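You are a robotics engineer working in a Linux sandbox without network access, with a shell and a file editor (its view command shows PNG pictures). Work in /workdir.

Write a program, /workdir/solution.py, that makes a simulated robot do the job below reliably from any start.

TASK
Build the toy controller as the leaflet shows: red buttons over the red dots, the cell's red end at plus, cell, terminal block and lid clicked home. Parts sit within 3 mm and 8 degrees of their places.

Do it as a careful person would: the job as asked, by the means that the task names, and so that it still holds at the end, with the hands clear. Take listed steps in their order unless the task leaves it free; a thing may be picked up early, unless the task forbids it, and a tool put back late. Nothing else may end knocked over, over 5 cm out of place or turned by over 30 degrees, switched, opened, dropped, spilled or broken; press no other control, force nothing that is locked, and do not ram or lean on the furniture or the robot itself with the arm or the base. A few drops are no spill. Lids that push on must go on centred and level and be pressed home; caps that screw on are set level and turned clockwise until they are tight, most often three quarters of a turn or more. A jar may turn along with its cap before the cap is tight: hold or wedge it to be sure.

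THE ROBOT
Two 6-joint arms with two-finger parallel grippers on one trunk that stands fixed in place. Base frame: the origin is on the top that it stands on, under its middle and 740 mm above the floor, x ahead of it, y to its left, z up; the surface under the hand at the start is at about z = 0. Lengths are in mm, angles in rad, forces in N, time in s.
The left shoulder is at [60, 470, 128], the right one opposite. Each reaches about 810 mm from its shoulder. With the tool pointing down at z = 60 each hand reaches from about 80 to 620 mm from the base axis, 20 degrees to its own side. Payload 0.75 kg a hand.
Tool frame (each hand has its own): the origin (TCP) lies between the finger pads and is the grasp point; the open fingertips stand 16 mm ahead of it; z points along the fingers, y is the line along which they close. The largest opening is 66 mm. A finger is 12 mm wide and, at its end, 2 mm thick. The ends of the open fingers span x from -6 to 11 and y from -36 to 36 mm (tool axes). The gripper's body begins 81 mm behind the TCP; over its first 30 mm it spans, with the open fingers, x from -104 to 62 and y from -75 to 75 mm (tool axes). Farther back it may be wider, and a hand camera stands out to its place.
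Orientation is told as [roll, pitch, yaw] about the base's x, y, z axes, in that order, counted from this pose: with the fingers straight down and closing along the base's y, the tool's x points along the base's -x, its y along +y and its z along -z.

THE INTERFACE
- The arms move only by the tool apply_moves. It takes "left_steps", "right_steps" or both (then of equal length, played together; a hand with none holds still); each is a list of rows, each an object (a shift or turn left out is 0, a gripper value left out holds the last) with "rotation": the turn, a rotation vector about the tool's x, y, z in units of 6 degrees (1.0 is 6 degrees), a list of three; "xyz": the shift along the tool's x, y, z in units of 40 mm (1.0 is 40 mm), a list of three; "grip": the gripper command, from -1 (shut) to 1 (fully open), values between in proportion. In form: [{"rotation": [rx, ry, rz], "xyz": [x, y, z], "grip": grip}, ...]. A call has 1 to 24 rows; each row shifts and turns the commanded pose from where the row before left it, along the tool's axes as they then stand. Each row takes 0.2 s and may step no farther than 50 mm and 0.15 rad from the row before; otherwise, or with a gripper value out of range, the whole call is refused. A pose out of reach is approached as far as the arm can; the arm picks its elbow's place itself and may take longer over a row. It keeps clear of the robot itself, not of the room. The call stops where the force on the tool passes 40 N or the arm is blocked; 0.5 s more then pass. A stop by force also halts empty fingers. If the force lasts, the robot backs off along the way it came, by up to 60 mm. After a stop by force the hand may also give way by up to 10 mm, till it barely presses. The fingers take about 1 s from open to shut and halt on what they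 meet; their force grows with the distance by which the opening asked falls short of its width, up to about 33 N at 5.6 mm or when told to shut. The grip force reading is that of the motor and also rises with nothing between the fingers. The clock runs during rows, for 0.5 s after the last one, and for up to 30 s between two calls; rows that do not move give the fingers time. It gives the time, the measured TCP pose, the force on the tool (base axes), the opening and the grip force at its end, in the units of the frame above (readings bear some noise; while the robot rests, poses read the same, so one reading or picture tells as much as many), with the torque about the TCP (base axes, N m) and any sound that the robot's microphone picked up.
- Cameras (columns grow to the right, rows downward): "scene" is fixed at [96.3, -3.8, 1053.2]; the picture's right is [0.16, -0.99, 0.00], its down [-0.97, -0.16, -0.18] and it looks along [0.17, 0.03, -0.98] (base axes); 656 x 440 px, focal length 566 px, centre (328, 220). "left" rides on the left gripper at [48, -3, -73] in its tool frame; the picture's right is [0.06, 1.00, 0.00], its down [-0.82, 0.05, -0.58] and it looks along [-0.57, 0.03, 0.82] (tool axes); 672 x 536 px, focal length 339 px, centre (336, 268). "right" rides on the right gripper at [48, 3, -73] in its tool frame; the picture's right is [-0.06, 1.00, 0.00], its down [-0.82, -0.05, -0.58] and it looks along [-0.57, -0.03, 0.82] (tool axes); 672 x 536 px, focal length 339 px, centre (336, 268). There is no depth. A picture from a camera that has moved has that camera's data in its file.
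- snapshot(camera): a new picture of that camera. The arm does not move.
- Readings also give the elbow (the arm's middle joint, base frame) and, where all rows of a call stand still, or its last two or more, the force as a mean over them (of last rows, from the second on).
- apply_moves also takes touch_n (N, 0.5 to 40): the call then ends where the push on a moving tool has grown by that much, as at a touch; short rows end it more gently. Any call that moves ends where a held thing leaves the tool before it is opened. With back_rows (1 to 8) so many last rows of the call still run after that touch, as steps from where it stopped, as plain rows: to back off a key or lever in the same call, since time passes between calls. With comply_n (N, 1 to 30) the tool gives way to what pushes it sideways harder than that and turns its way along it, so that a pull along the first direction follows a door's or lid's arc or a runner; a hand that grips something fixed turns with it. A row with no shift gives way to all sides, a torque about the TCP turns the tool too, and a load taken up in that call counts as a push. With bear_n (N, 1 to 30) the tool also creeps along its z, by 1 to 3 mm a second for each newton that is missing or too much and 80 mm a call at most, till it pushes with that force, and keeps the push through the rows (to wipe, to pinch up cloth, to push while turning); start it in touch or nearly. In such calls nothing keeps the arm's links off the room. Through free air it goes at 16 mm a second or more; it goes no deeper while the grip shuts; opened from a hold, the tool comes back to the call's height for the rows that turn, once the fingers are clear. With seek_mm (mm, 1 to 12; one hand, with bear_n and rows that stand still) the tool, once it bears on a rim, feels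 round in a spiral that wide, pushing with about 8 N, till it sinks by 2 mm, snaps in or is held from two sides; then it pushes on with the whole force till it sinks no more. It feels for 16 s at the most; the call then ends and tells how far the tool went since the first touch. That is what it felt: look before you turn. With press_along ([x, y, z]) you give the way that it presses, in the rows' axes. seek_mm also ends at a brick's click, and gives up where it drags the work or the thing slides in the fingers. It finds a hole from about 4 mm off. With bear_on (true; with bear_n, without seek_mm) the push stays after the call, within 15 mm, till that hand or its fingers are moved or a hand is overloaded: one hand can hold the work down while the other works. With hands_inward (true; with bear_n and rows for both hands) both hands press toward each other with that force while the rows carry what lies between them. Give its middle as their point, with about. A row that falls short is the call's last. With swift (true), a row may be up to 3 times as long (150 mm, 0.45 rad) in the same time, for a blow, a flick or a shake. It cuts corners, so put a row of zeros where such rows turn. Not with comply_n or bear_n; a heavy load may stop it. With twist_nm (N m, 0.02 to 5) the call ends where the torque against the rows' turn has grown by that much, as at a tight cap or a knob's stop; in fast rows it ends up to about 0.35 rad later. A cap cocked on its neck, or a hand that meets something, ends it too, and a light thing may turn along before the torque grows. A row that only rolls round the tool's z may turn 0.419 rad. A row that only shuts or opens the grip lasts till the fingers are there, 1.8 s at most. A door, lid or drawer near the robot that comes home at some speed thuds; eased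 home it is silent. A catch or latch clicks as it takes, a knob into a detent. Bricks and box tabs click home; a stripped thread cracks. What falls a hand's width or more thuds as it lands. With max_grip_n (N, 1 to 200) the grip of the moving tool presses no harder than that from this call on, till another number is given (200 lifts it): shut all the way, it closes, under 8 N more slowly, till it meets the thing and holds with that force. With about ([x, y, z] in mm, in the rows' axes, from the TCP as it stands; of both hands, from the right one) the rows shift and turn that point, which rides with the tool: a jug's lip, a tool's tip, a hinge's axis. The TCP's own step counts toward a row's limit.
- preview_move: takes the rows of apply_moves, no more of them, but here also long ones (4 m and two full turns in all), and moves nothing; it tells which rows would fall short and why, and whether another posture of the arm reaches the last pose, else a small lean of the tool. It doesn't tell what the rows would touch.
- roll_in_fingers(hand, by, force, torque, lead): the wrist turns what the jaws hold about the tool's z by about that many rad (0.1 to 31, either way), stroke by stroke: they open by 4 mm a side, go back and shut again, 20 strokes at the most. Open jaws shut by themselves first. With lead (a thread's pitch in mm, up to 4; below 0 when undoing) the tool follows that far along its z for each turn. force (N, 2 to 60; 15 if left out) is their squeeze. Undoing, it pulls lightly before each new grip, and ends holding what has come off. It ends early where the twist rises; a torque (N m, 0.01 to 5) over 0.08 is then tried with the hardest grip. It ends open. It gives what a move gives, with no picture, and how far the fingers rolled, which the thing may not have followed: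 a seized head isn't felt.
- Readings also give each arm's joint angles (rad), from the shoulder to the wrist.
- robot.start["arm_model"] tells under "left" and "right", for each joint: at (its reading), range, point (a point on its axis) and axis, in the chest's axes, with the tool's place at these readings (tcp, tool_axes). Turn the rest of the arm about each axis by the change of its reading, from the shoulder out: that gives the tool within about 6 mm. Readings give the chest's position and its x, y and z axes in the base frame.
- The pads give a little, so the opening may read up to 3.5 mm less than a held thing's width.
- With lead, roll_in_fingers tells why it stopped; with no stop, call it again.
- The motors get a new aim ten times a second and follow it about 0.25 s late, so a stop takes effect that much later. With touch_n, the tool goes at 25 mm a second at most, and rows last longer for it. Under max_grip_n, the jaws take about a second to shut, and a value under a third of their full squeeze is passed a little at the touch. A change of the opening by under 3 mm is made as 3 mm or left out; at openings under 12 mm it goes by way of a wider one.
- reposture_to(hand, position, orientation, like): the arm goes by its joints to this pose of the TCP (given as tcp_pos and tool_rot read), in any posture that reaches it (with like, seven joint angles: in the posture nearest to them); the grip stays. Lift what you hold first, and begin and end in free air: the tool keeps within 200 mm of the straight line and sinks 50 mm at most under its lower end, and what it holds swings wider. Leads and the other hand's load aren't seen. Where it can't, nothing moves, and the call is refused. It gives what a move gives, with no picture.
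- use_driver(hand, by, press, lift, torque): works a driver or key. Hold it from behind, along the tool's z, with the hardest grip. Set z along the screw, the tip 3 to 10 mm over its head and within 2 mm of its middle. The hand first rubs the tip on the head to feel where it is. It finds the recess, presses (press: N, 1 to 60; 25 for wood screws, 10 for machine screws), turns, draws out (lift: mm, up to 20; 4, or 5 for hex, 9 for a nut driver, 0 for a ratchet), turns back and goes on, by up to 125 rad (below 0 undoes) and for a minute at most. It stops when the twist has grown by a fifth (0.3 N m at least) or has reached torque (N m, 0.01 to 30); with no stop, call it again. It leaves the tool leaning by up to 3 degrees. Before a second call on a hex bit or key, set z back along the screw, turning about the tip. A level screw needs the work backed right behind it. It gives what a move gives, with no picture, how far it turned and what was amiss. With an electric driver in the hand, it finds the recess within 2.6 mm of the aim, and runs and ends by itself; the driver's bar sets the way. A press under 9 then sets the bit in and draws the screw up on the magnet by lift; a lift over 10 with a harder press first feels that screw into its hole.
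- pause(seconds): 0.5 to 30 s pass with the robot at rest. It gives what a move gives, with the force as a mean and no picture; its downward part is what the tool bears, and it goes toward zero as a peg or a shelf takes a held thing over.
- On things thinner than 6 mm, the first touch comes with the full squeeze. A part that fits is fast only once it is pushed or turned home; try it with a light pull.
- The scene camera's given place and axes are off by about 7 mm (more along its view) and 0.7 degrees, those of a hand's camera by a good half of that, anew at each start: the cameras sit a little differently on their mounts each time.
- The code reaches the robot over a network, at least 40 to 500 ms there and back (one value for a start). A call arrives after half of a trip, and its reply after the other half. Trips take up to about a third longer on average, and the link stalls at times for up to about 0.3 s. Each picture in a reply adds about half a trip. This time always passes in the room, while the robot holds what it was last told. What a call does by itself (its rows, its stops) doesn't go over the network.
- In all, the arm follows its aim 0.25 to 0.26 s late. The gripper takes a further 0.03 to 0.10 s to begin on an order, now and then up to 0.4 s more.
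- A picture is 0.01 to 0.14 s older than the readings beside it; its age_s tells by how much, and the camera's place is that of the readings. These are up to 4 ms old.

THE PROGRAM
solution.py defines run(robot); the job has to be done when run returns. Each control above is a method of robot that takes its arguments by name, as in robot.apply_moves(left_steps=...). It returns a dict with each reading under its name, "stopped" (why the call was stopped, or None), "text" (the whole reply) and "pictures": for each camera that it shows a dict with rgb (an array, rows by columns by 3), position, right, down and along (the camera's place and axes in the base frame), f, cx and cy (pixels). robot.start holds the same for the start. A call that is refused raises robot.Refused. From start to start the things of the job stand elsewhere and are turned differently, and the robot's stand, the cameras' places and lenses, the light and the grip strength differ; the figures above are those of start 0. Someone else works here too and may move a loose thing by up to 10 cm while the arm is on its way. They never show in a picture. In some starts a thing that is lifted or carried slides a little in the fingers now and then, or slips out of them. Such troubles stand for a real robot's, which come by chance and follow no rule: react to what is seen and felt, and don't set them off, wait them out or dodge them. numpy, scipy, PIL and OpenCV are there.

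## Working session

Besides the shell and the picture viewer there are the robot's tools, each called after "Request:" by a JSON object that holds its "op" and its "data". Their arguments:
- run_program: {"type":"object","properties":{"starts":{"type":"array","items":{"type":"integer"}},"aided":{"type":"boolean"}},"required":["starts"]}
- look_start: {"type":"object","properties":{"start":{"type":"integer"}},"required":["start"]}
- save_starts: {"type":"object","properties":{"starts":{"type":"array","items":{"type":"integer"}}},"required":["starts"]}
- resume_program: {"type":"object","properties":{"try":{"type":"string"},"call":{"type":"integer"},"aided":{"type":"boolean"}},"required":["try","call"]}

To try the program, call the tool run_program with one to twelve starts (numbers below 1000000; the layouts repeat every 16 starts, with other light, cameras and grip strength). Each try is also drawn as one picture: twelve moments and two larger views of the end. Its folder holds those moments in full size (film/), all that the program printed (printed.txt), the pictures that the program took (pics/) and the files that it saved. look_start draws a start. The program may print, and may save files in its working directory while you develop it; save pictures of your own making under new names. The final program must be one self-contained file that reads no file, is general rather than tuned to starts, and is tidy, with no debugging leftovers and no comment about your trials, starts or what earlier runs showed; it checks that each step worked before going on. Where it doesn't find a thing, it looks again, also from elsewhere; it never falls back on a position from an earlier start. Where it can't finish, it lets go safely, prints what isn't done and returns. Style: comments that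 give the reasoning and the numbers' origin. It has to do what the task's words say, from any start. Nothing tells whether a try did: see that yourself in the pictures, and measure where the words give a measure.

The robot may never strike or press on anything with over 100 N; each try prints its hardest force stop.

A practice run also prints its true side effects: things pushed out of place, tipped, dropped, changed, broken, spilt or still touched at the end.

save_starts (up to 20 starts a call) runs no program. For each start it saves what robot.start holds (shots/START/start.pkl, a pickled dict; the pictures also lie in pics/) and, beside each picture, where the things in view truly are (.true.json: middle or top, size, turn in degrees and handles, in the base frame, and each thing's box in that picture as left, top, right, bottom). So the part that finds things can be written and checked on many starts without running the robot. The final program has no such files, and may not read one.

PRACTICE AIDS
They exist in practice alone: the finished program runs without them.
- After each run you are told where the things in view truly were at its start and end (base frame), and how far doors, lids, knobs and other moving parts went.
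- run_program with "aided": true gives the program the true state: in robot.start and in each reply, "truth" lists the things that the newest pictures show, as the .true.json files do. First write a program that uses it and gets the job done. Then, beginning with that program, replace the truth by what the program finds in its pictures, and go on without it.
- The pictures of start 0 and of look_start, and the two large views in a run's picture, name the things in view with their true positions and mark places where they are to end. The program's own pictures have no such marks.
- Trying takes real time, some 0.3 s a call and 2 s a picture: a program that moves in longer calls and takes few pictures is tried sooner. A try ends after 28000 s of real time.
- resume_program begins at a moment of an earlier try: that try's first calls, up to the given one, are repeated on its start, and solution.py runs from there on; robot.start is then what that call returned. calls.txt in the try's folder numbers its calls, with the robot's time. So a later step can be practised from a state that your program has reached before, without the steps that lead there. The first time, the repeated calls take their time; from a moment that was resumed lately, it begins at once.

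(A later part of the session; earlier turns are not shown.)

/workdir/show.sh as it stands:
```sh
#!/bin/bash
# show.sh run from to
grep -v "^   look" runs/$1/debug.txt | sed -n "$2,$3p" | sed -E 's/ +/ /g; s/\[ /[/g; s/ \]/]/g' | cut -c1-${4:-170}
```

Request:
{"op": "run_program", "data": {"starts": [1,2,3,6,7,10,11,14], "aided": true}}

```text
start 1: the program ran to its end; ended at 165 s after 81 calls; force stops 0; side effects: none; picture: runs/018_start1/film.png
truly, at the start (base frame, mm): large micro switch middle [279.0, 199.0, 20.0], turned 132.0 degrees; large micro switch middle [164.0, 162.0, 9.0], turned -41.0 degrees; large micro switch middle [208.0, 67.0, 20.0], turned 77.0 degrees; large micro switch middle [308.0, 270.0, 9.0], turned -88.0 degrees; large micro switch middle [320.0, 97.0, 20.0], turned 136.0 degrees; large micro switch middle [522.0, 62.0, 5.0], turned -98.0 degrees; large micro switch middle [428.0, 213.0, 20.0], turned 137.0 degrees; large micro switch middle [321.0, 48.0, 20.0], turned -101.0 degrees; wooden key pad middle [345.0, -312.0, 21.0], turned -43.0 degrees; wooden key pad middle [417.0, -245.0, 21.0], turned -179.0 degrees; wooden key pad middle [427.0, -378.0, 21.0], turned 169.0 degrees; wooden key pad middle [450.0, -336.0, 21.0], turned -174.0 degrees; wooden key pad middle [297.0, -238.0, 21.0], turned 24.0 degrees; wooden key pad middle [303.0, -412.0, 21.0], turned 83.0 degrees; wooden key pad middle [256.0, -335.0, 21.0], turned 122.0 degrees; wooden key pad middle [318.0, -350.0, 21.0], turned -46.0 degrees
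truly, at the end (base frame, mm): large micro switch middle [279.0, 199.0, 20.0], turned 132.0 degrees; large micro switch middle [164.0, 162.0, 9.0], turned -41.0 degrees; large micro switch middle [208.0, 67.0, 20.0], turned 77.0 degrees; large micro switch middle [308.0, 270.0, 9.0], turned -88.0 degrees; large micro switch middle [320.0, 97.0, 20.0], turned 136.0 degrees; large micro switch middle [522.0, 62.0, 5.0], turned -98.0 degrees; large micro switch middle [428.0, 213.0, 20.0], turned 137.0 degrees; large micro switch middle [321.0, 48.0, 20.0], turned -101.0 degrees; wooden key pad middle [345.0, -312.0, 21.0], turned -43.0 degrees; wooden key pad middle [417.0, -245.0, 21.0], turned -179.0 degrees; wooden key pad middle [427.0, -378.0, 21.0], turned 169.0 degrees; wooden key pad middle [450.0, -336.0, 21.0], turned -174.0 degrees; wooden key pad middle [297.0, -238.0, 21.0], turned 24.0 degrees; wooden key pad middle [303.0, -412.0, 21.0], turned 83.0 degrees; wooden key pad middle [256.0, -335.0, 21.0], turned 122.0 degrees; wooden key pad middle [318.0, -350.0, 21.0], turned -46.0 degrees
wall 264 cpu 38 troubles 0 rss 437

start 2: the program ran to its end; ended at 411 s after 214 calls; force stops 0; side effects: none; picture: runs/018_start2/film.png
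truly, at the start (base frame, mm): large micro switch middle [313.0, 282.0, 20.0], turned 101.0 degrees; large micro switch middle [210.0, 113.0, 20.0], turned 120.0 degrees; large micro switch middle [280.0, 187.0, 20.0], turned 56.0 degrees; large micro switch middle [480.0, 105.0, 20.0], turned 166.0 degrees; large micro switch middle [346.0, 187.0, 20.0], turned -49.0 degrees; large micro switch middle [418.0, 143.0, 20.0], turned -163.0 degrees; wooden key pad middle [296.0, -260.0, 21.0], turned 152.0 degrees; wooden key pad middle [308.0, -210.0, 21.0], turned -60.0 degrees; wooden key pad middle [363.0, -220.0, 21.0], turned 166.0 degrees; wooden key pad middle [394.0, -341.0, 21.0], turned 69.0 degrees; wooden key pad middle [321.0, -326.0, 21.0], turned -151.0 degrees; wooden key pad middle [251.0, -359.0, 21.0], turned 101.0 degrees; wooden key pad middle [448.0, -219.0, 21.0], turned -163.0 degrees; wooden key pad middle [422.0, -279.0, 21.0], turned 6.0 degrees; rechargeable cell middle [416.0, 265.0, 18.0], turned 46.0 degrees; terminal block middle [497.0, 181.0, 17.0], turned 21.0 degrees
truly, at the end (base frame, mm): large micro switch middle [313.0, 282.0, 20.0], turned 101.0 degrees; large micro switch middle [204.0, 166.0, 20.0], turned -46.0 degrees; large micro switch middle [210.0, 113.0, 20.0], turned 120.0 degrees; large micro switch middle [178.0, 236.0, 9.0], turned 143.0 degrees; large micro switch middle [280.0, 187.0, 20.0], turned 56.0 degrees; large micro switch middle [480.0, 105.0, 20.0], turned 166.0 degrees; large micro switch middle [346.0, 187.0, 20.0], turned -49.0 degrees; large micro switch middle [418.0, 143.0, 20.0], turned -163.0 degrees; wooden key pad middle [296.0, -260.0, 21.0], turned 152.0 degrees; wooden key pad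 middle [308.0, -210.0, 21.0], turned -60.0 degrees; wooden key pad middle [363.0, -220.0, 21.0], turned 166.0 degrees; wooden key pad middle [394.0, -341.0, 21.0], turned 69.0 degrees; wooden key pad middle [321.0, -326.0, 21.0], turned -151.0 degrees; wooden key pad middle [251.0, -359.0, 21.0], turned 101.0 degrees; wooden key pad middle [448.0, -219.0, 21.0], turned -163.0 degrees; wooden key pad middle [422.0, -279.0, 21.0], turned 6.0 degrees
wall 666 cpu 85 troubles 0 rss 481

start 3: the program ran to its end; ended at 417 s after 247 calls; force stops 0; side effects: none; picture: runs/018_start3/film.png
truly, at the start (base frame, mm): large micro switch middle [189.0, 220.0, 9.0], turned -65.0 degrees; large micro switch middle [220.0, 168.0, 20.0], turned 97.0 degrees; large micro switch middle [151.0, 83.0, 9.0], turned 163.0 degrees; large micro switch middle [220.0, 275.0, 9.0], turned -60.0 degrees; large micro switch middle [325.0, 113.0, 20.0], turned -105.0 degrees; large micro switch middle [390.0, 152.0, 20.0], turned -53.0 degrees; large micro switch middle [487.0, 46.0, 20.0], turned -118.0 degrees; large micro switch middle [486.0, 209.0, 20.0], turned 75.0 degrees; wooden key pad middle [268.0, -250.0, 21.0], turned -90.0 degrees; wooden key pad middle [472.0, -247.0, 21.0], turned 28.0 degrees; wooden key pad middle [465.0, -333.0, 21.0], turned 21.0 degrees; wooden key pad middle [434.0, -395.0, 21.0], turned -114.0 degrees; wooden key pad middle [316.0, -305.0, 21.0], turned -144.0 degrees; wooden key pad middle [455.0, -288.0, 21.0], turned 124.0 degrees; wooden key pad middle [376.0, -332.0, 21.0], turned -116.0 degrees; wooden key pad middle [349.0, -409.0, 21.0], turned 127.0 degrees
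truly, at the end (base frame, mm): large micro switch middle [189.0, 220.0, 9.0], turned -65.0 degrees; large micro switch middle [220.0, 168.0, 20.0], turned 97.0 degrees; large micro switch middle [151.0, 83.0, 9.0], turned 163.0 degrees; large micro switch middle [220.0, 275.0, 9.0], turned -60.0 degrees; large micro switch middle [325.0, 113.0, 20.0], turned -105.0 degrees; large micro switch middle [390.0, 152.0, 20.0], turned -53.0 degrees; large micro switch middle [487.0, 46.0, 20.0], turned -118.0 degrees; large micro switch middle [486.0, 209.0, 20.0], turned 75.0 degrees; wooden key pad middle [268.0, -250.0, 21.0], turned -90.0 degrees; wooden key pad middle [472.0, -247.0, 21.0], turned 28.0 degrees; wooden key pad middle [465.0, -333.0, 21.0], turned 21.0 degrees; wooden key pad middle [434.0, -395.0, 21.0], turned -114.0 degrees; wooden key pad middle [316.0, -305.0, 21.0], turned -144.0 degrees; wooden key pad middle [455.0, -288.0, 21.0], turned 124.0 degrees; wooden key pad middle [376.0, -332.0, 21.0], turned -116.0 degrees; wooden key pad middle [349.0, -409.0, 21.0], turned 127.0 degrees
wall 771 cpu 93 troubles 1 rss 517

start 6: the program ran to its end; ended at 502 s after 264 calls; force stops 0; side effects: none; picture: runs/018_start6/film.png
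truly, at the start (base frame, mm): large micro switch middle [300.0, 336.0, 20.0], turned 169.0 degrees; large micro switch middle [257.0, 210.0, 20.0], turned 48.0 degrees; large micro switch middle [192.0, 280.0, 15.0], turned -37.0 degrees; large micro switch middle [204.0, 382.0, 9.0], turned 140.0 degrees; large micro switch middle [323.0, 176.0, 20.0], turned 79.0 degrees; large micro switch middle [358.0, 146.0, 20.0], turned -2.0 degrees; large micro switch middle [402.0, 285.0, 20.0], turned 176.0 degrees; large micro switch middle [411.0, 224.0, 20.0], turned -53.0 degrees; wooden key pad middle [263.0, -338.0, 7.0], turned 108.0 degrees; wooden key pad middle [445.0, -254.0, 21.0], turned 65.0 degrees; wooden key pad middle [473.0, -136.0, 21.0], turned 83.0 degrees; wooden key pad middle [384.0, -172.0, 21.0], turned -98.0 degrees; wooden key pad middle [365.0, -339.0, 7.0], turned -171.0 degrees; wooden key pad middle [388.0, -349.0, 7.0], turned -171.0 degrees; wooden key pad middle [335.0, -217.0, 21.0], turned 52.0 degrees; wooden key pad middle [279.0, -213.0, 21.0], turned -28.0 degrees
truly, at the end (base frame, mm): large micro switch middle [300.0, 336.0, 20.0], turned 169.0 degrees; large micro switch middle [257.0, 210.0, 20.0], turned 48.0 degrees; large micro switch middle [191.0, 280.0, 15.0], turned -38.0 degrees; large micro switch middle [204.0, 382.0, 9.0], turned 140.0 degrees; large micro switch middle [323.0, 176.0, 20.0], turned 79.0 degrees; large micro switch middle [358.0, 146.0, 20.0], turned -1.0 degrees; large micro switch middle [402.0, 285.0, 20.0], turned 176.0 degrees; large micro switch middle [411.0, 224.0, 20.0], turned -53.0 degrees; wooden key pad middle [263.0, -338.0, 7.0], turned 108.0 degrees; wooden key pad middle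 [445.0, -254.0, 21.0], turned 65.0 degrees; wooden key pad middle [473.0, -136.0, 21.0], turned 84.0 degrees; wooden key pad middle [384.0, -172.0, 21.0], turned -98.0 degrees; wooden key pad middle [365.0, -339.0, 7.0], turned -171.0 degrees; wooden key pad middle [388.0, -349.0, 7.0], turned -171.0 degrees; wooden key pad middle [279.0, -213.0, 21.0], turned -28.0 degrees; rechargeable cell middle [258.0, 15.0, 21.0], turned -90.0 degrees
wall 908 cpu 97 troubles 1 rss 472

start 7: the program ran to its end; ended at 139 s after 81 calls; force stops 0; side effects: none; picture: runs/018_start7/film.png
truly, at the start (base frame, mm): large micro switch middle [218.0, 286.0, 20.0], turned -109.0 degrees; large micro switch middle [160.0, 158.0, 9.0], turned -162.0 degrees; large micro switch middle [234.0, 234.0, 20.0], turned -130.0 degrees; large micro switch middle [235.0, 342.0, 9.0], turned -141.0 degrees; large micro switch middle [497.0, 258.0, 20.0], turned 152.0 degrees; large micro switch middle [326.0, 179.0, 20.0], turned 138.0 degrees; large micro switch middle [410.0, 167.0, 20.0], turned -179.0 degrees; large micro switch middle [387.0, 215.0, 20.0], turned 66.0 degrees; wooden key pad middle [409.0, -205.0, 21.0], turned 93.0 degrees; wooden key pad middle [459.0, -241.0, 21.0], turned -40.0 degrees; wooden key pad middle [289.0, -239.0, 21.0], turned -136.0 degrees; wooden key pad middle [247.0, -396.0, 7.0], turned -152.0 degrees; wooden key pad middle [317.0, -343.0, 21.0], turned -125.0 degrees; wooden key pad middle [492.0, -193.0, 21.0], turned -132.0 degrees; wooden key pad middle [379.0, -256.0, 21.0], turned 1.0 degrees; wooden key pad middle [431.0, -324.0, 21.0], turned 168.0 degrees
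truly, at the end (base frame, mm): large micro switch middle [218.0, 286.0, 20.0], turned -109.0 degrees; large micro switch middle [160.0, 158.0, 9.0], turned -162.0 degrees; large micro switch middle [234.0, 234.0, 20.0], turned -129.0 degrees; large micro switch middle [235.0, 342.0, 9.0], turned -141.0 degrees; large micro switch middle [497.0, 258.0, 20.0], turned 152.0 degrees; large micro switch middle [326.0, 179.0, 20.0], turned 138.0 degrees; large micro switch middle [410.0, 167.0, 20.0], turned -179.0 degrees; large micro switch middle [387.0, 215.0, 20.0], turned 66.0 degrees; wooden key pad middle [409.0, -205.0, 21.0], turned 94.0 degrees; wooden key pad middle [459.0, -241.0, 21.0], turned -39.0 degrees; wooden key pad middle [289.0, -239.0, 21.0], turned -135.0 degrees; wooden key pad middle [247.0, -396.0, 7.0], turned -152.0 degrees; wooden key pad middle [317.0, -343.0, 21.0], turned -125.0 degrees; wooden key pad middle [431.0, -324.0, 21.0], turned 168.0 degrees; rechargeable cell middle [259.0, -36.0, 21.0], turned -90.0 degrees; terminal block middle [496.0, 129.0, 17.0], turned 98.0 degrees
wall 219 cpu 31 troubles 0 rss 377

start 10: the program ran to its end; ended at 661 s after 329 calls; force stops 1, the hardest at 40 N; side effects: none; picture: runs/018_start10/film.png
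truly, at the start (base frame, mm): large micro switch middle [174.0, 271.0, 9.0], turned -141.0 degrees; large micro switch middle [179.0, 157.0, 9.0], turned -23.0 degrees; large micro switch middle [188.0, 58.0, 9.0], turned -96.0 degrees; large micro switch middle [149.0, 208.0, 9.0], turned 62.0 degrees; large micro switch middle [302.0, 77.0, 20.0], turned -93.0 degrees; large micro switch middle [261.0, 155.0, 20.0], turned 14.0 degrees; large micro switch middle [355.0, 176.0, 20.0], turned 3.0 degrees; large micro switch middle [450.0, 77.0, 20.0], turned -53.0 degrees; wooden key pad middle [272.0, -373.0, 21.0], turned 172.0 degrees; wooden key pad middle [347.0, -267.0, 21.0], turned 144.0 degrees; wooden key pad middle [357.0, -353.0, 21.0], turned -174.0 degrees; wooden key pad middle [424.0, -299.0, 21.0], turned 58.0 degrees; wooden key pad middle [456.0, -362.0, 21.0], turned -44.0 degrees; wooden key pad middle [368.0, -305.0, 21.0], turned 5.0 degrees; wooden key pad middle [305.0, -408.0, 21.0], turned -130.0 degrees; wooden key pad middle [409.0, -404.0, 21.0], turned -125.0 degrees
truly, at the end (base frame, mm): large micro switch middle [174.0, 271.0, 9.0], turned -141.0 degrees; large micro switch middle [179.0, 157.0, 9.0], turned -23.0 degrees; large micro switch middle [188.0, 58.0, 9.0], turned -96.0 degrees; large micro switch middle [149.0, 208.0, 9.0], turned 62.0 degrees; large micro switch middle [302.0, 77.0, 20.0], turned -93.0 degrees; large micro switch middle [261.0, 155.0, 20.0], turned 14.0 degrees; large micro switch middle [355.0, 176.0, 20.0], turned 3.0 degrees; large micro switch middle [450.0, 77.0, 20.0], turned -53.0 degrees; wooden key pad middle [272.0, -373.0, 21.0], turned 172.0 degrees; wooden key pad middle [347.0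, -267.0, 21.0], turned 144.0 degrees; wooden key pad middle [357.0, -353.0, 21.0], turned -174.0 degrees; wooden key pad middle [424.0, -299.0, 21.0], turned 58.0 degrees; wooden key pad middle [456.0, -362.0, 21.0], turned -44.0 degrees; wooden key pad middle [368.0, -305.0, 21.0], turned 5.0 degrees; wooden key pad middle [305.0, -408.0, 21.0], turned -130.0 degrees; wooden key pad middle [409.0, -404.0, 21.0], turned -125.0 degrees
CAPPED
wall 1222 cpu 117 troubles 2 rss 560

start 11: the program ran to its end; ended at 149 s after 81 calls; force stops 0; side effects: none; picture: runs/018_start11/film.png
truly, at the start (base frame, mm): large micro switch middle [226.0, 368.0, 9.0], turned 4.0 degrees; large micro switch middle [172.0, 213.0, 9.0], turned -129.0 degrees; large micro switch middle [214.0, 157.0, 20.0], turned 17.0 degrees; large micro switch middle [180.0, 378.0, 9.0], turned 155.0 degrees; large micro switch middle [484.0, 304.0, 20.0], turned 3.0 degrees; large micro switch middle [373.0, 208.0, 20.0], turned 123.0 degrees; large micro switch middle [496.0, 273.0, 20.0], turned -25.0 degrees; large micro switch middle [489.0, 216.0, 20.0], turned 162.0 degrees; wooden key pad middle [284.0, -258.0, 21.0], turned -160.0 degrees; wooden key pad middle [489.0, -154.0, 21.0], turned 54.0 degrees; wooden key pad middle [442.0, -198.0, 21.0], turned 150.0 degrees; wooden key pad middle [296.0, -197.0, 21.0], turned 86.0 degrees; wooden key pad middle [436.0, -307.0, 21.0], turned 130.0 degrees; wooden key pad middle [367.0, -363.0, 10.0], turned 129.0 degrees; wooden key pad middle [401.0, -196.0, 21.0], turned 60.0 degrees; wooden key pad middle [366.0, -247.0, 21.0], turned 175.0 degrees
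truly, at the end (base frame, mm): large micro switch middle [226.0, 368.0, 9.0], turned 4.0 degrees; large micro switch middle [172.0, 213.0, 9.0], turned -129.0 degrees; large micro switch middle [214.0, 157.0, 20.0], turned 17.0 degrees; large micro switch middle [180.0, 378.0, 9.0], turned 155.0 degrees; large micro switch middle [484.0, 304.0, 20.0], turned 3.0 degrees; large micro switch middle [373.0, 208.0, 20.0], turned 123.0 degrees; large micro switch middle [496.0, 273.0, 20.0], turned -25.0 degrees; large micro switch middle [489.0, 216.0, 20.0], turned 162.0 degrees; wooden key pad middle [284.0, -258.0, 21.0], turned -160.0 degrees; wooden key pad middle [489.0, -154.0, 21.0], turned 54.0 degrees; wooden key pad middle [442.0, -198.0, 21.0], turned 150.0 degrees; wooden key pad middle [296.0, -197.0, 21.0], turned 86.0 degrees; wooden key pad middle [436.0, -307.0, 21.0], turned 130.0 degrees; wooden key pad middle [367.0, -363.0, 10.0], turned 129.0 degrees; rechargeable cell middle [259.0, 16.0, 21.0], turned -89.0 degrees; terminal block middle [418.0, 220.0, 17.0], turned 69.0 degrees
wall 225 cpu 29 troubles 0 rss 376

start 14: the program ran to its end; ended at 171 s after 96 calls; force stops 0; side effects: none; picture: runs/018_start14/film.png
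truly, at the start (base frame, mm): large micro switch middle [274.0, 273.0, 20.0], turned 119.0 degrees; large micro switch middle [210.0, 125.0, 20.0], turned 70.0 degrees; large micro switch middle [189.0, 205.0, 14.0], turned -179.0 degrees; large micro switch middle [308.0, 255.0, 20.0], turned -85.0 degrees; large micro switch middle [516.0, 153.0, 5.0], turned 78.0 degrees; large micro switch middle [348.0, 238.0, 20.0], turned -96.0 degrees; large micro switch middle [483.0, 241.0, 20.0], turned 3.0 degrees; large micro switch middle [528.0, 75.0, 14.0], turned -67.0 degrees; wooden key pad middle [380.0, -330.0, 21.0], turned 152.0 degrees; wooden key pad middle [452.0, -300.0, 21.0], turned -134.0 degrees; wooden key pad middle [433.0, -241.0, 21.0], turned 62.0 degrees; wooden key pad middle [302.0, -220.0, 21.0], turned -147.0 degrees; wooden key pad middle [271.0, -307.0, 21.0], turned -32.0 degrees; wooden key pad middle [406.0, -372.0, 21.0], turned 156.0 degrees; wooden key pad middle [325.0, -310.0, 18.0], turned -138.0 degrees; wooden key pad middle [408.0, -287.0, 21.0], turned 34.0 degrees
truly, at the end (base frame, mm): large micro switch middle [274.0, 273.0, 20.0], turned 119.0 degrees; large micro switch middle [210.0, 125.0, 20.0], turned 70.0 degrees; large micro switch middle [189.0, 205.0, 14.0], turned -179.0 degrees; large micro switch middle [308.0, 255.0, 20.0], turned -85.0 degrees; large micro switch middle [516.0, 153.0, 5.0], turned 78.0 degrees; large micro switch middle [348.0, 238.0, 20.0], turned -96.0 degrees; large micro switch middle [483.0, 241.0, 20.0], turned 3.0 degrees; large micro switch middle [528.0, 75.0, 14.0], turned -67.0 degrees; wooden key pad middle [380.0, -330.0, 21.0], turned 152.0 degrees; wooden key pad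 middle [452.0, -300.0, 21.0], turned -134.0 degrees; wooden key pad middle [433.0, -241.0, 21.0], turned 62.0 degrees; wooden key pad middle [302.0, -220.0, 21.0], turned -147.0 degrees; wooden key pad middle [271.0, -307.0, 21.0], turned -32.0 degrees; wooden key pad middle [406.0, -372.0, 21.0], turned 156.0 degrees; wooden key pad middle [325.0, -310.0, 18.0], turned -138.0 degrees; wooden key pad middle [408.0, -287.0, 21.0], turned 34.0 degrees
wall 286 cpu 42 troubles 0 rss 416
```

```bash
cd /workdir && for s in 1 7 11 14; do echo == $s; ./show.sh 018_start$s 1 60 150 | grep -v "^fixture"; done; echo == 2;  ./show.sh 018_start2 1 200 150 | grep -v "^fixture" | head -70
```

```text
== 1
found [1, 1, 8, 1, 8]
PLAN cell [-234.51 52.6 18.] [0. 0. 1.] 0.96 left cell 2.04 None 83.2 14 9.95
take cell [-0.71 -1.17 -0.61]
opening 12.6 14 33.6
at grasp [-1.8 0. -0.79 0. -0.21 -0.] 0.21 0.9 2.0
held [0.23 0.15 1.24 0. 3.39 0.] 1.61 1.82
held [0.03 0.03 -0.13 0. 0.42 0.] 1.85 1.85
align 0 [0.35 -0.94 -0.36 -0. 0.05 -0.16] 1.01
held [-0. 0.01 0.01 0. -0. 0.] 1.78 1.78
align 1 [-0.37 0.18 0.24 0. -0.13 -0.03] 0.35
held [0.39 0.1 0.7 0. 4.28 0.] 1.93 2.21
down False [-1.05 0.04 9.09 -0. 3.8 0.01] [0.4, 0.0, 9.2] 0
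held [0.21 -0.02 -0.19 0. 2.2 0.] 1.97 2.17
down True [-0.01 -0.02 2.24 -0.02 4.46 -0.23] [-2.0, 7.5, 1.4] 0
RESULT cell [0.23 0.02 2.03 0.01 2.47 -0.39] 0.92 False
 TEXT heard: snap
push 10 [-1.02 -24.59 27.82] 1
RESULT cell [-0.04 -0.03 0.2 0. 0.12 -0.52] 0.95 True
The controller is built.
END
== 7
found [1, 1, 8, 1, 8]
PLAN cell [-212.54 177.9 19.66] [-0. 0. 1.] 0.95 left cell 1.46 None 68.0 14 0.0
take cell [0.02 -0.33 1.24]
opening 12.7 14 32.5
at grasp [-0.47 0. -1.43 0. -0.2 0.] 0.12 0.95 1.0
held [0. 0.04 -0.04 -0. 0.92 0.] 1.51 1.52
held [0. -0.01 -0.01 -0. 0.78 0.] 1.57 1.57
align 0 [-1.45 0.84 0.81 -0. 0.03 0.21] 1.45
held [0. -0.06 -0.19 -0. 1.12 0.] 1.6 1.58
align 1 [0.82 -0.69 0.11 0. -0.25 -0.18] 0.85
held [0.01 -0.02 -0.33 -0. 1.78 0.] 1.49 1.49
align 2 [-0.27 0.24 -0.67 -0. 0.19 0.09] 0.3
held [0. 0.41 0.3 0. 0.88 -0.] 1.54 1.58
down False [-0.17 0.37 5.59 -0. 0.03 0.11] [0.4, -1.1, 3.5] 0
RESULT cell [0.3 0.58 4.44 0.02 -4.49 0.54] 0.92 False
 TEXT heard: snap
push 10 [1.36 -24.23 27.6] 1
RESULT cell [-0.14 -0.05 0.49 -0. -0. -0.19] 0.95 True
The controller is built.
END
== 11
found [1, 1, 8, 1, 8]
PLAN cell [-282.1 34.91 18.] [-0. -0. 1.] 0.93 left cell 1.43 None 81.5 14 0.0
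take cell [-0.04 0.52 0.41]
opening 12.6 14 27.7
at grasp [0.17 0. -0.03 0. -0.15 -0.] 0.04 0.99 0.93
held [-0.01 0.08 0.04 -0. -0.26 -0.] 1.7 1.7
held [0. 0.18 0.09 -0. 0.13 -0.] 1.77 1.78
align 0 [-0.21 -1.26 0.16 0. -0.02 -0.52] 1.47
held [0.04 0.11 -0.1 -0. 1.3 -0.] 1.74 1.75
align 1 [0.15 0.15 1.21 -0. 0.2 0.22] 0.24
held [-0.01 0.15 0.11 0. -0.51 -0.] 1.83 1.83
down False [-0.25 -0.03 5.18 -0. 0.03 0.22] [0.3, 1.4, 4.7] 0
RESULT cell [-0.07 0.13 4.37 0.01 -1.69 0.79] 0.96 False
 TEXT heard: snap
push 10 [-3.03 -25.14 27.48] 1
RESULT cell [0.22 0.01 0.76 0.01 -2.69 0.39] 0.93 True
The controller is built.
END
== 14
found [1, 1, 8, 1, 8]
PLAN cell [-255.25 165.61 18.] [-0. -0. 1.] 0.98 left cell 1.82 None 86.3 14 0.0
take cell [-0.64 1.57 0.55]
opening 12.6 14 31.0
at grasp [-0.77 0. -0.1 0. -0.28 -0.] -0.19 0.96 1.82
held [0.02 0.15 -0.32 -0. 0.71 0.] 1.62 1.62
held [0.04 0.17 -0.32 -0. 1.33 0.] 1.64 1.62
align 0 [-0.2 -0.17 1.14 -0. 0.04 0.] 0.21
held [0.04 0.12 -0.46 -0. 1.33 0.] 2.04 2.08
down False [-0.6 0.05 9.9 0. -0.26 0.01] [-1.3, 2.1, 8.5] 0
held [-0.02 0.45 -1.93 0. -0.68 -0.] 2.61 2.61
down True [0.25 0.27 7.69 0. -0.46 -0.09] [0.8, -3.6, 8.2] 0
held [0.63 0.22 1.05 0. 11.9 0.] 1.85 2.51
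held [0.11 -0.11 0.52 0. 2.26 0.] 1.78 1.91
align 0 [0.19 0.23 0.72 0. 0.09 0.07] 0.26
held [-0.04 -0.08 0.29 0. -1.08 0.] 2.01 1.96
down False [-0.67 0.15 6.11 0. -0.18 0.06] [0.3, -2.1, 4.9] 0
held [0.03 -0.05 0.88 -0. 0.75 0.] 1.88 2.0
down True [-0.59 0.04 4.16 0. -0.06 0.09] [0.9, -1.6, 7.1] 0
RESULT cell [0.03 -0. 3.46 0.01 -1.57 0.47] 0.96 False
 TEXT heard: snap
push 10 [0.48 -23.23 27.88] 1
RESULT cell [0.28 -0.1 0.48 0. -2.15 0.19] 0.93 True
The controller is built.
END
== 2
found [1, 1, 8, 1, 8]
PLAN cell [-299.49 133.45 18.01] [0. -0. 1.] 0.91 left cell 1.48 None 70.5 14 0.0
take cell [0.27 0.6 0.16]
opening 12.6 14 32.1
at grasp [-0.02 0. -0.22 0. 0.13 -0.] 0.07 0.99 1.09
held [0.01 0.14 -0.45 -0. 0.49 -0.] 1.61 1.63
held [0.03 0.13 -0.49 -0. 1.35 -0.] 1.78 1.78
align 0 [0.31 -0.58 -0.23 0. -0.24 -0.36] 0.73
held [0.04 0.09 -0.47 -0. 1.41 -0.] 1.73 1.74
align 1 [0.74 -0.01 1.56 0. -0.25 -0.2] 0.77
held [0.04 0.09 -0.48 -0. 1.43 -0.] 1.73 1.73
align 2 [0.5 0.02 0.38 0. -0.06 0.17] 0.51
held [-0.02 0.18 -0.07 0. -0.82 -0.] 1.84 1.84
down False [-0.16 -0.14 4.64 0. -0.24 0.08] [0.7, -3.0, 3.7] 0
RESULT cell [0.36 0.47 3.79 0.05 -5.22 0.88] 0.9 False
PLAN cell [0.72 -23.29 24.79] [0.09 0.03 1.] 0.92 right cell 6.21 [0.57 0. -0.82] 115.5 14 0.0
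PLAN cell [-3.86 -24.22 31.8] [0. 0. 1.] 0.84 right cell 5.87 [-0.55 -0.15 -0.82] 126.9 14 0.0
PLAN cell [-0.05 -23.73 26.03] [0.01 0.13 0.99] 0.94 right cell 6.68 None 140.0 14 0.0
take cell [-0.16 1. -0.68]
opening 12.6 14 32.3
at grasp [0.59 0. -0.51 0. 0.21 0.] -0.4 0.94 1.46
held [0.05 0. -1.12 0. 2.17 0.] 1.22 1.32
held [0.02 0.12 -1.24 0. 1.24 0.] 1.45 1.57
align 0 [-0.28 -0.37 0.08 -0. -0.08 0.06] 0.39
held [0.05 0.04 -0.43 -0. 2.28 -0.] 1.79 1.84
down False [0.19 -0.13 5.2 0. 0.03 -0.13] [0.7, 0.7, 3.9] 0
RESULT cell [0.42 0.34 3.87 0.03 -5.52 0.18] 0.89 False
PLAN cell [0.1 -23.74 24.87] [0.1 0.02 1.] 0.94 right cell 6.88 [0.57 0. -0.82] 171.5 14 0.0
PLAN cell [-3.61 -24.72 31.76] [-0. 0. 1.] 0.79 left cell 6.59 [-0.55 -0.15 -0.82] 186.4 14 0.0
PLAN cell [-0.77 -24.25 25.93] [0. 0.11 0.99] 0.93 left cell 7.25 None 191.3 14 0.0
take cell [0.12 -0.42 0.05]
opening 12.6 14 31.7
at grasp [0.31 -0. -0.51 -0. -0.1 -0.] -0.16 0.88 1.64
held [0.05 -0.05 -0.76 -0. 2.16 -0.] 1.51 1.57
held [0.08 0.07 -0.81 -0. 3.32 -0.] 1.71 1.76
align 0 [-0.1 -0.26 1.4 0. -0.18 -0.21] 0.34
held [0.03 0.09 -0.34 -0. 1.48 -0.] 1.77 1.8
down False [-0.55 -0.22 5.77 0. -0.38 -0.26] [-0.4, -1.2, 3.5] 0
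RESULT cell [0.4 0.32 4.07 0.03 -5.41 0.41] 0.89 False
PLAN cell [0.82 -23.77 25.07] [0.09 0. 1.] 0.92 right cell 7.28 [0.57 0. -0.82] 237.7 14 0.0
PLAN cell [-3.12 -24.71 31.77] [-0. 0. 1.] 0.81 right cell 7.1 [-0.55 -0.15 -0.82] 249.1 14 0.0
PLAN cell [0.03 -24.23 26.35] [0.01 0.1 0.99] 0.94 right cell 7.71 None 262.0 14 0.0
take cell [-0.02 -0.16 0.28]
opening 12.6 14 31.8
at grasp [0.73 -0. -0.22 -0. 0.1 -0.] -0.7 0.86 2.05
held [0.04 0.13 0.11 0. 6.7 0.] 1.28 1.33
held [0.04 0.12 -0.73 0. 2.58 0.] 1.85 1.89
align 0 [-0.21 -1.06 -0.37 -0. -0.14 0.14] 1.12
held [0.05 -0.4 -1.5 0. 6.33 0.] 1.7 1.67
align 1 [0.44 0.03 -0.16 0. 0.13 -0.03] 0.42
held [0.03 -0.27 -0.65 -0. 1.35 0.] 1.96 1.95
down False [-0.2 0.15 10.28 -0. 0.61 -0.13] [-0.1, -1.5, 9.4] 0
held [-0.15 -0.1 1.06 0. -4.55 0.] 1.78 1.77
down True [-1. 0.15 7.41 0. 0.59 0.05] [0.7, 0.0, 7.8] 0
held [-0.08 0.02 1.05 -0. -2.87 0.] 1.06 1.06
held [0.02 -0.47 -0.62 0. 0.77 0.] 1.51 1.49
align 0 [0.01 -0.32 -0.27 -0. -0.17 0.] 0.32
held [-0.15 0.01 1. -0. -4.57 0.] 1.82 1.82
down False [-1.01 -0.11 7.09 -0. 0.13 -0.05] [0.0, -0.1, 8.1] 0
held [-0.18 0.04 1.15 -0. -5.18 0.] 1.82 1.81
down True [-1.08 -0.13 7.11 -0. 0.39 0.01] [0.0, -1.0, 7.8] 0
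held [-0.05 0.16 1.97 -0. -1.97 0.] 1.01 1.06
held [-0. -0.5 -0.84 -0. -0.1 0.] 1.38 1.32
align 0 [-0.21 0.09 -0.37 0. -0.13 -0.15] 0.19
held [-0.21 0.36 1.79 -0. -5.75 0.] 1.73 1.89
down False [-0.48 -0.17 5.17 0.01 -5.4 -0.28] [1.8, 0.9, 6.7] 0
held [-0.51 -0.31 0.92 -0. -7.21 0.] 1.03 1.04
held [0.08 -0.5 -0.16 -0. 1.57 0.] 1.11 1.08
align 0 [-1.08 -0.51 -0.79 -0. -0.15 -0.11] 1.06
held [-0.33 -0.33 0.85 -0. -5.07 0.] 1.08 1.06
```

```bash
cd /workdir && for s in 3 6 10; do echo == $s; ./show.sh 018_start$s 1 300 130 | grep -v "^fixture\|^opening\|^held\|^take\|^align" | head -42; done
```

```text
== 3
found [1, 1, 8, 1, 9]
PLAN cell [-208.86 203.74 18.] [0. 0. 1.] 0.93 left cell 2.29 None 69.0 14 9.95
at grasp [-0.89 0. -2.99 0. 0.12 -0.] -0.23 0.97 1.2
down False [0.08 -0.04 5.59 0. -0.1 -0.45] [-0.4, -0.1, 4.4] 0
RESULT cell [0.75 0.42 4.17 0.02 -7.45 0.07] 0.92 False
PLAN cell [0.29 -23.66 25.17] [0.13 0.07 0.99] 0.93 right cell 6.23 [0.57 0. -0.82] 107.6 14 0.0
PLAN cell [-1.62 -23.57 30.19] [-0. -0. 1.] 0.86 right cell 5.84 [-0.55 -0.15 -0.82] 110.7 14 0.0
PLAN cell [-0.55 -23.83 26.72] [0.02 0.05 1.] 0.94 right cell 6.07 None 115.5 14 0.0
at grasp [-0.17 0. -0.55 -0. -0.12 0.] 0.07 0.96 1.19
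down False [1.39 0.29 8.61 -0.01 -6.48 -0.13] [-0.6, 1.3, 7.5] 0
down False [0.11 0.22 5.78 0. 0.14 -0.18] [-0.6, 0.4, 5.0] 0
RESULT cell [0.52 0.35 4.21 -0.02 -5.23 -0.51] 0.93 False
PLAN cell [0.77 -23.9 25.21] [0.09 0.06 0.99] 0.95 right cell 7.05 [0.57 0. -0.82] 171.5 14 0.0
PLAN cell [-2.01 -23.85 31.83] [0. -0. 1.] 0.8 right cell 6.58 [-0.55 -0.15 -0.82] 174.6 14 0.0
PLAN cell [0.15 -24.06 26.55] [-0. 0.04 1.] 0.95 right cell 6.85 None 180.0 14 0.0
at grasp [1.23 -0. -1.53 -0. 0.06 -0.] -0.29 0.92 2.15
down False [0.17 -0.18 9.28 0. -0.01 -0.04] [-1.5, -1.4, 9.6] 0
down True [-0.77 -0.27 6.87 -0. 0.13 0.29] [-2.0, 0.4, 5.8] 0
down False [0.01 -0.36 4.39 0.04 -13.56 -0.15] [-0.6, -0.1, 7.9] 0
down False [1.7 0.41 9.03 0. 0.54 -0.03] [-2.1, -2.2, 11.2] 0
down True [-0.01 -0.38 4.64 -0.01 -11.23 0.2] [-0.9, 0.0, 8.2] 0
down False [-1.05 -0.15 8.49 0. 0.17 0.35] [-2.5, -2.1, 11.4] 0
down True [-1.08 0.13 8.47 0. 0.38 0.06] [-4.4, -5.5, 10.3] 0
TROUBLE the cell doesn't go into its place
put down [1.35 -0.07 1.82]
PLAN cell [160.74 90.03 17.98] [0. -0. 1.] 0.93 right cell 2.97 None 295.5 14 0.0
at grasp [-0.66 0. -1.44 0. -0.32 0.] -0.19 0.92 1.28
down False [-0.07 0.24 5.44 -0. 0.15 0.01] [-0.3, -0.4, 5.0] 0
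RESULT cell [-0.1 0.17 5.4 -0. -0.27 -0.07] 0.96 False
PLAN cell [-0.53 -23.4 26.4] [0. 0.09 1.] 0.92 right cell 8.36 [0.57 0. -0.82] 341.4 14 0.0
PLAN cell [-2.66 -23.91 31.78] [-0. -0. 1.] 0.84 right cell 7.94 [-0.55 -0.15 -0.82] 344.7 14 0.0
PLAN cell [-0.56 -23.12 25.29] [0. -0. 1.] 0.9 right cell 8.23 None 349.0 14 0.0
at grasp [-0.44 0. -1.44 0. 0.03 -0.] 0.35 0.93 1.35
down False [0.04 0.32 5.64 0. 0.56 0.02] [-0.8, 2.7, 4.0] 0
RESULT cell [0.54 0.43 4.18 -0. -4.86 -0.21] 0.94 False
 TEXT heard: snap
push 10 [3.93 -25.13 27.97] 1
RESULT cell [0.05 0.01 0.35 -0. -1.18 -0.36] 0.94 True
The controller is built.
END
== 6
found [1, 1, 8, 1, 8]
PLAN cell [-238.91 190.22 18.] [-0. -0. 1.] 0.97 left cell 1.44 None 93.6 14 0.0
at grasp [0.29 -0. 0.08 -0. -0.2 -0.] -0.12 0.96 1.52
down False [1.28 -0.2 9.17 -0. -0.06 0.05] [0.1, -0.3, 9.4] 0
down True [0.14 -0.13 6.65 -0. 0.02 0.08] [-0.2, 2.2, 8.8] 0
down False [0.6 0.05 5.49 0. -0.13 -0.21] [0.8, 0.2, 3.5] 0
RESULT cell [0.07 0.36 4.82 -0. -3.53 0.07] 0.9 False
PLAN cell [-0.16 -23.14 25.82] [0.06 -0.02 1.] 0.95 left cell 6.15 [0.57 0. -0.82] 169.6 14 0.0
PLAN cell [-3.62 -23.91 31.77] [-0. 0. 1.] 0.87 left cell 5.91 [-0.55 -0.15 -0.82] 172.7 14 0.0
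PLAN cell [-0.46 -23.47 26.4] [0.06 0.12 0.99] 0.94 right cell 6.52 None 180.9 14 0.0
at grasp [0.02 0. -1.43 0. 0.09 -0.] -0.12 0.97 1.34
down False [-0. -0.27 5.83 -0. -0.05 0.26] [-0.6, 0.7, 3.3] 0
RESULT cell [-0.18 0.22 5.65 -0. -0.1 0.05] 0.97 False
PLAN cell [-0.2 -23.96 26.65] [0. 0.02 1.] 0.95 left cell 6.55 [0.57 0. -0.82] 177.5 14 0.0
PLAN cell [-2.84 -24.75 31.76] [-0. 0. 1.] 0.79 left cell 6.41 [-0.55 -0.15 -0.82] 244.0 14 0.0
PLAN cell [-0.25 -24.24 26.69] [0. 0.12 0.99] 0.94 left cell 6.99 None 248.8 14 0.0
at grasp [0.2 0. -1.29 0. -0.24 -0.] -0.79 0.83 1.47
down False [-0.84 -0.97 8.2 0.04 -7. -0.01] [-0.7, 1.9, 4.3] 0
down False [0.36 0.01 7.89 0. -0.78 0.33] [0.6, -0.8, 5.7] 0
down True [-1.17 -0.25 6.94 0. -6.72 0.21] [1.6, 0.9, 7.1] 0
down False [0.97 -0.3 7.28 0. -0.1 0.07] [0.4, -0.1, 4.7] 0
down True [-0.36 -0.06 6.22 -0. 0.18 -0.1] [-0.3, 0.9, 10.7] 0
down False [-0.66 -0.42 6.99 -0. 0.1 0.23] [-0.5, -0.1, 4.9] 0
down True [-0.68 -0.45 6.68 -0. 0.1 -0.] [0.0, -0.5, 7.6] 0
TROUBLE the cell doesn't go into its place
put down [-0.16 -2.12 4.83]
PLAN cell [-164.52 87.07 18.] [-0. 0. 1.] 0.97 left cell 2.89 [-0.56 0.08 -0.82] 364.6 14 0.0
PLAN cell [-164.48 87.12 18.] [-0. 0. 1.] 0.97 left cell 2.89 None 367.4 14 0.0
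at grasp [-0.2 0. -0.71 0. -0.27 -0.] -0.32 0.94 1.78
down False [-0.36 -0.2 5.45 0. -0.16 -0.02] [-0.1, -2.0, 2.8] 0
RESULT cell [-0.03 0.17 4.82 -0. -0.23 -0.05] 0.92 False
PLAN cell [0.11 -24.12 25.82] [0. -0.05 1.] 0.97 left cell 8.09 [0.57 0. -0.82] 412.9 14 0.0
PLAN cell [-2.8 -24.93 31.77] [-0. 0. 1.] 0.8 left cell 7.74 [-0.55 -0.15 -0.82] 416.7 14 0.0
PLAN cell [-0.02 -24.39 26.48] [0.01 0.09 1.] 0.94 left cell 8.33 None 421.2 14 0.0
at grasp [1.51 0. -1.51 0. -0.11 0.] -0.1 0.95 1.27
down False [-0.17 -0.02 6.34 -0. -0.08 0.06] [-0.8, 0.9, 2.2] 0
down True [-0.39 0.15 2.58 0. 0.02 0.14] [4.0, -5.6, 3.4] 0
RESULT cell [-0.01 0.08 2.17 0. -1.53 0.05] 0.94 False
 TEXT heard: snap
push 10 [-0.71 -25.45 27.59] 1
RESULT cell [0.18 -0.06 0.47 0. -2.76 0.17] 0.95 True
The controller is built.
== 10
found [1, 1, 7, 1, 8]
PLAN cell [-276.77 242.87 7.] [-0. -0. 1.] 0.97 left cell 2.58 None 80.0 14 9.95
at grasp [-1.53 0. -0.88 0. -0.09 -0.] 0.65 0.93 1.19
down False [-0.26 -0.13 5.82 0. -0.22 -0.01] [1.6, -1.8, 4.5] 0
RESULT cell [0.77 0.17 3.63 0. -7.16 -0.19] 0.93 False
PLAN cell [0.82 -23.58 24.63] [0.13 0.03 0.99] 0.96 right cell 6.13 [0.57 0. -0.82] 131.5 14 0.0
PLAN cell [-3.49 -24.32 31.78] [-0. -0. 1.] 0.81 right cell 5.84 [-0.55 -0.15 -0.82] 141.5 14 0.0
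PLAN cell [-0.23 -23.61 26.39] [0.02 -0.02 1.] 0.93 right cell 6.0 None 146.5 14 0.0
at grasp [-0. -0. -0.74 -0. -0. -0.] 0.03 0.96 1.16
down False [0.02 -0.19 5.57 0. 0.4 0.04] [0.2, 0.4, 4.7] 0
RESULT cell [0.7 0.18 3.66 0.01 -6.25 -0.11] 0.93 False
PLAN cell [0.81 -23.89 24.66] [0.11 0.03 0.99] 0.94 right cell 6.86 [0.57 0. -0.82] 190.1 14 0.0
PLAN cell [-3.01 -24.58 31.77] [-0. -0. 1.] 0.81 right cell 6.48 [-0.55 -0.15 -0.82] 199.7 14 0.0
PLAN cell [-0.14 -24.01 26.3] [0. -0.03 1.] 0.93 right cell 6.68 None 205.1 14 0.0
at grasp [-0.22 -0. 0.51 -0. -0.11 0.] -0.2 0.93 1.77
down False [-0.1 -0.12 5.79 -0. 0.3 -0.03] [0.6, 0.5, 5.0] 0
RESULT cell [-0.19 -0.05 5.17 -0. 0.96 0.31] 0.96 False
PLAN cell [0.07 -24.29 26.17] [-0.02 0.03 1.] 0.94 right cell 7.67 [0.57 0. -0.82] 245.1 14 0.0
PLAN cell [-2.84 -24.05 31.77] [-0. 0. 1.] 0.79 right cell 7.44 [-0.55 -0.15 -0.82] 248.5 14 0.0
PLAN cell [0.2 -24.37 26.35] [-0.01 -0.02 1.] 0.92 right cell 7.64 None 253.7 14 0.0
at grasp [-0.44 -0. -1.8 -0. -0.14 -0.] -0.04 0.98 1.8
down False [-0.53 0.09 9.54 0. 0.42 0.09] [0.2, -1.8, 11.2] 0
down True [0.19 -0.05 5.52 0. 7. -0.13] [-1.6, -2.5, 7.0] 0
down False [-0.13 0.23 5.34 -0. -0.27 -0.09] [0.8, -0.5, 4.7] 0
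RESULT cell [0.71 0.32 3.33 0. -1.07 -0.03] 0.89 False
push 10 [0.23 -24.03 33.56] 0
push 16 [0.23 -24.03 33.56] 0
push 22 [0.33 -23.68 33.77] 0
push 28 [0.33 -23.68 33.82] 0
RESULT cell [-0.22 0.01 4.85 0.02 9.76 0.44] 0.95 False
PLAN cell [-1.04 -23.58 25.85] [-0.17 0.04 0.98] 0.94 right cell 8.12 [0.57 0. -0.82] 357.9 14 9.95
PLAN cell [-4.22 -23.16 31.79] [-0. 0. 1.] 0.61 right cell 8.08 [-0.55 -0.15 -0.82] 362.1 14 0.0
PLAN cell [-0.87 -23.4 26.31] [-0.21 -0.11 0.97] 0.95 right cell 8.21 None 368.3 14 9.95
at grasp [-1.12 -0. -1.14 -0. -0.14 -0.] -0.17 0.94 2.07
down False [-0.69 0.61 9.56 0. 3.29 -0.11] [0.4, -2.8, 10.3] 0
down True [-0.08 0.65 4.65 -0.06 9.29 -0.59] [-0.3, -1.3, 8.9] 0
down False [-0.38 -0.21 9.34 -0. -0.2 0.2] [0.2, -2.5, 14.1] 0
down True [-0.36 -0.22 9.17 0. 0.24 0.13] [-2.2, -7.2, 12.1] 0
down False [-1.89 0.2 9.69 -0. 0.21 0.03] [-0.9, -1.7, 15.1] 0
down True [-1.97 1.32 8.34 0. 0.4 0.51] [0.2, -1.2, 10.5] 0
down False [-0. 0.51 8.98 0. 0.25 0.] [0.7, -0.8, 9.9] 0
down True [-0.14 1.66 8.42 0. 0.4 -0.13] [1.3, 2.1, 12.0] 0
```

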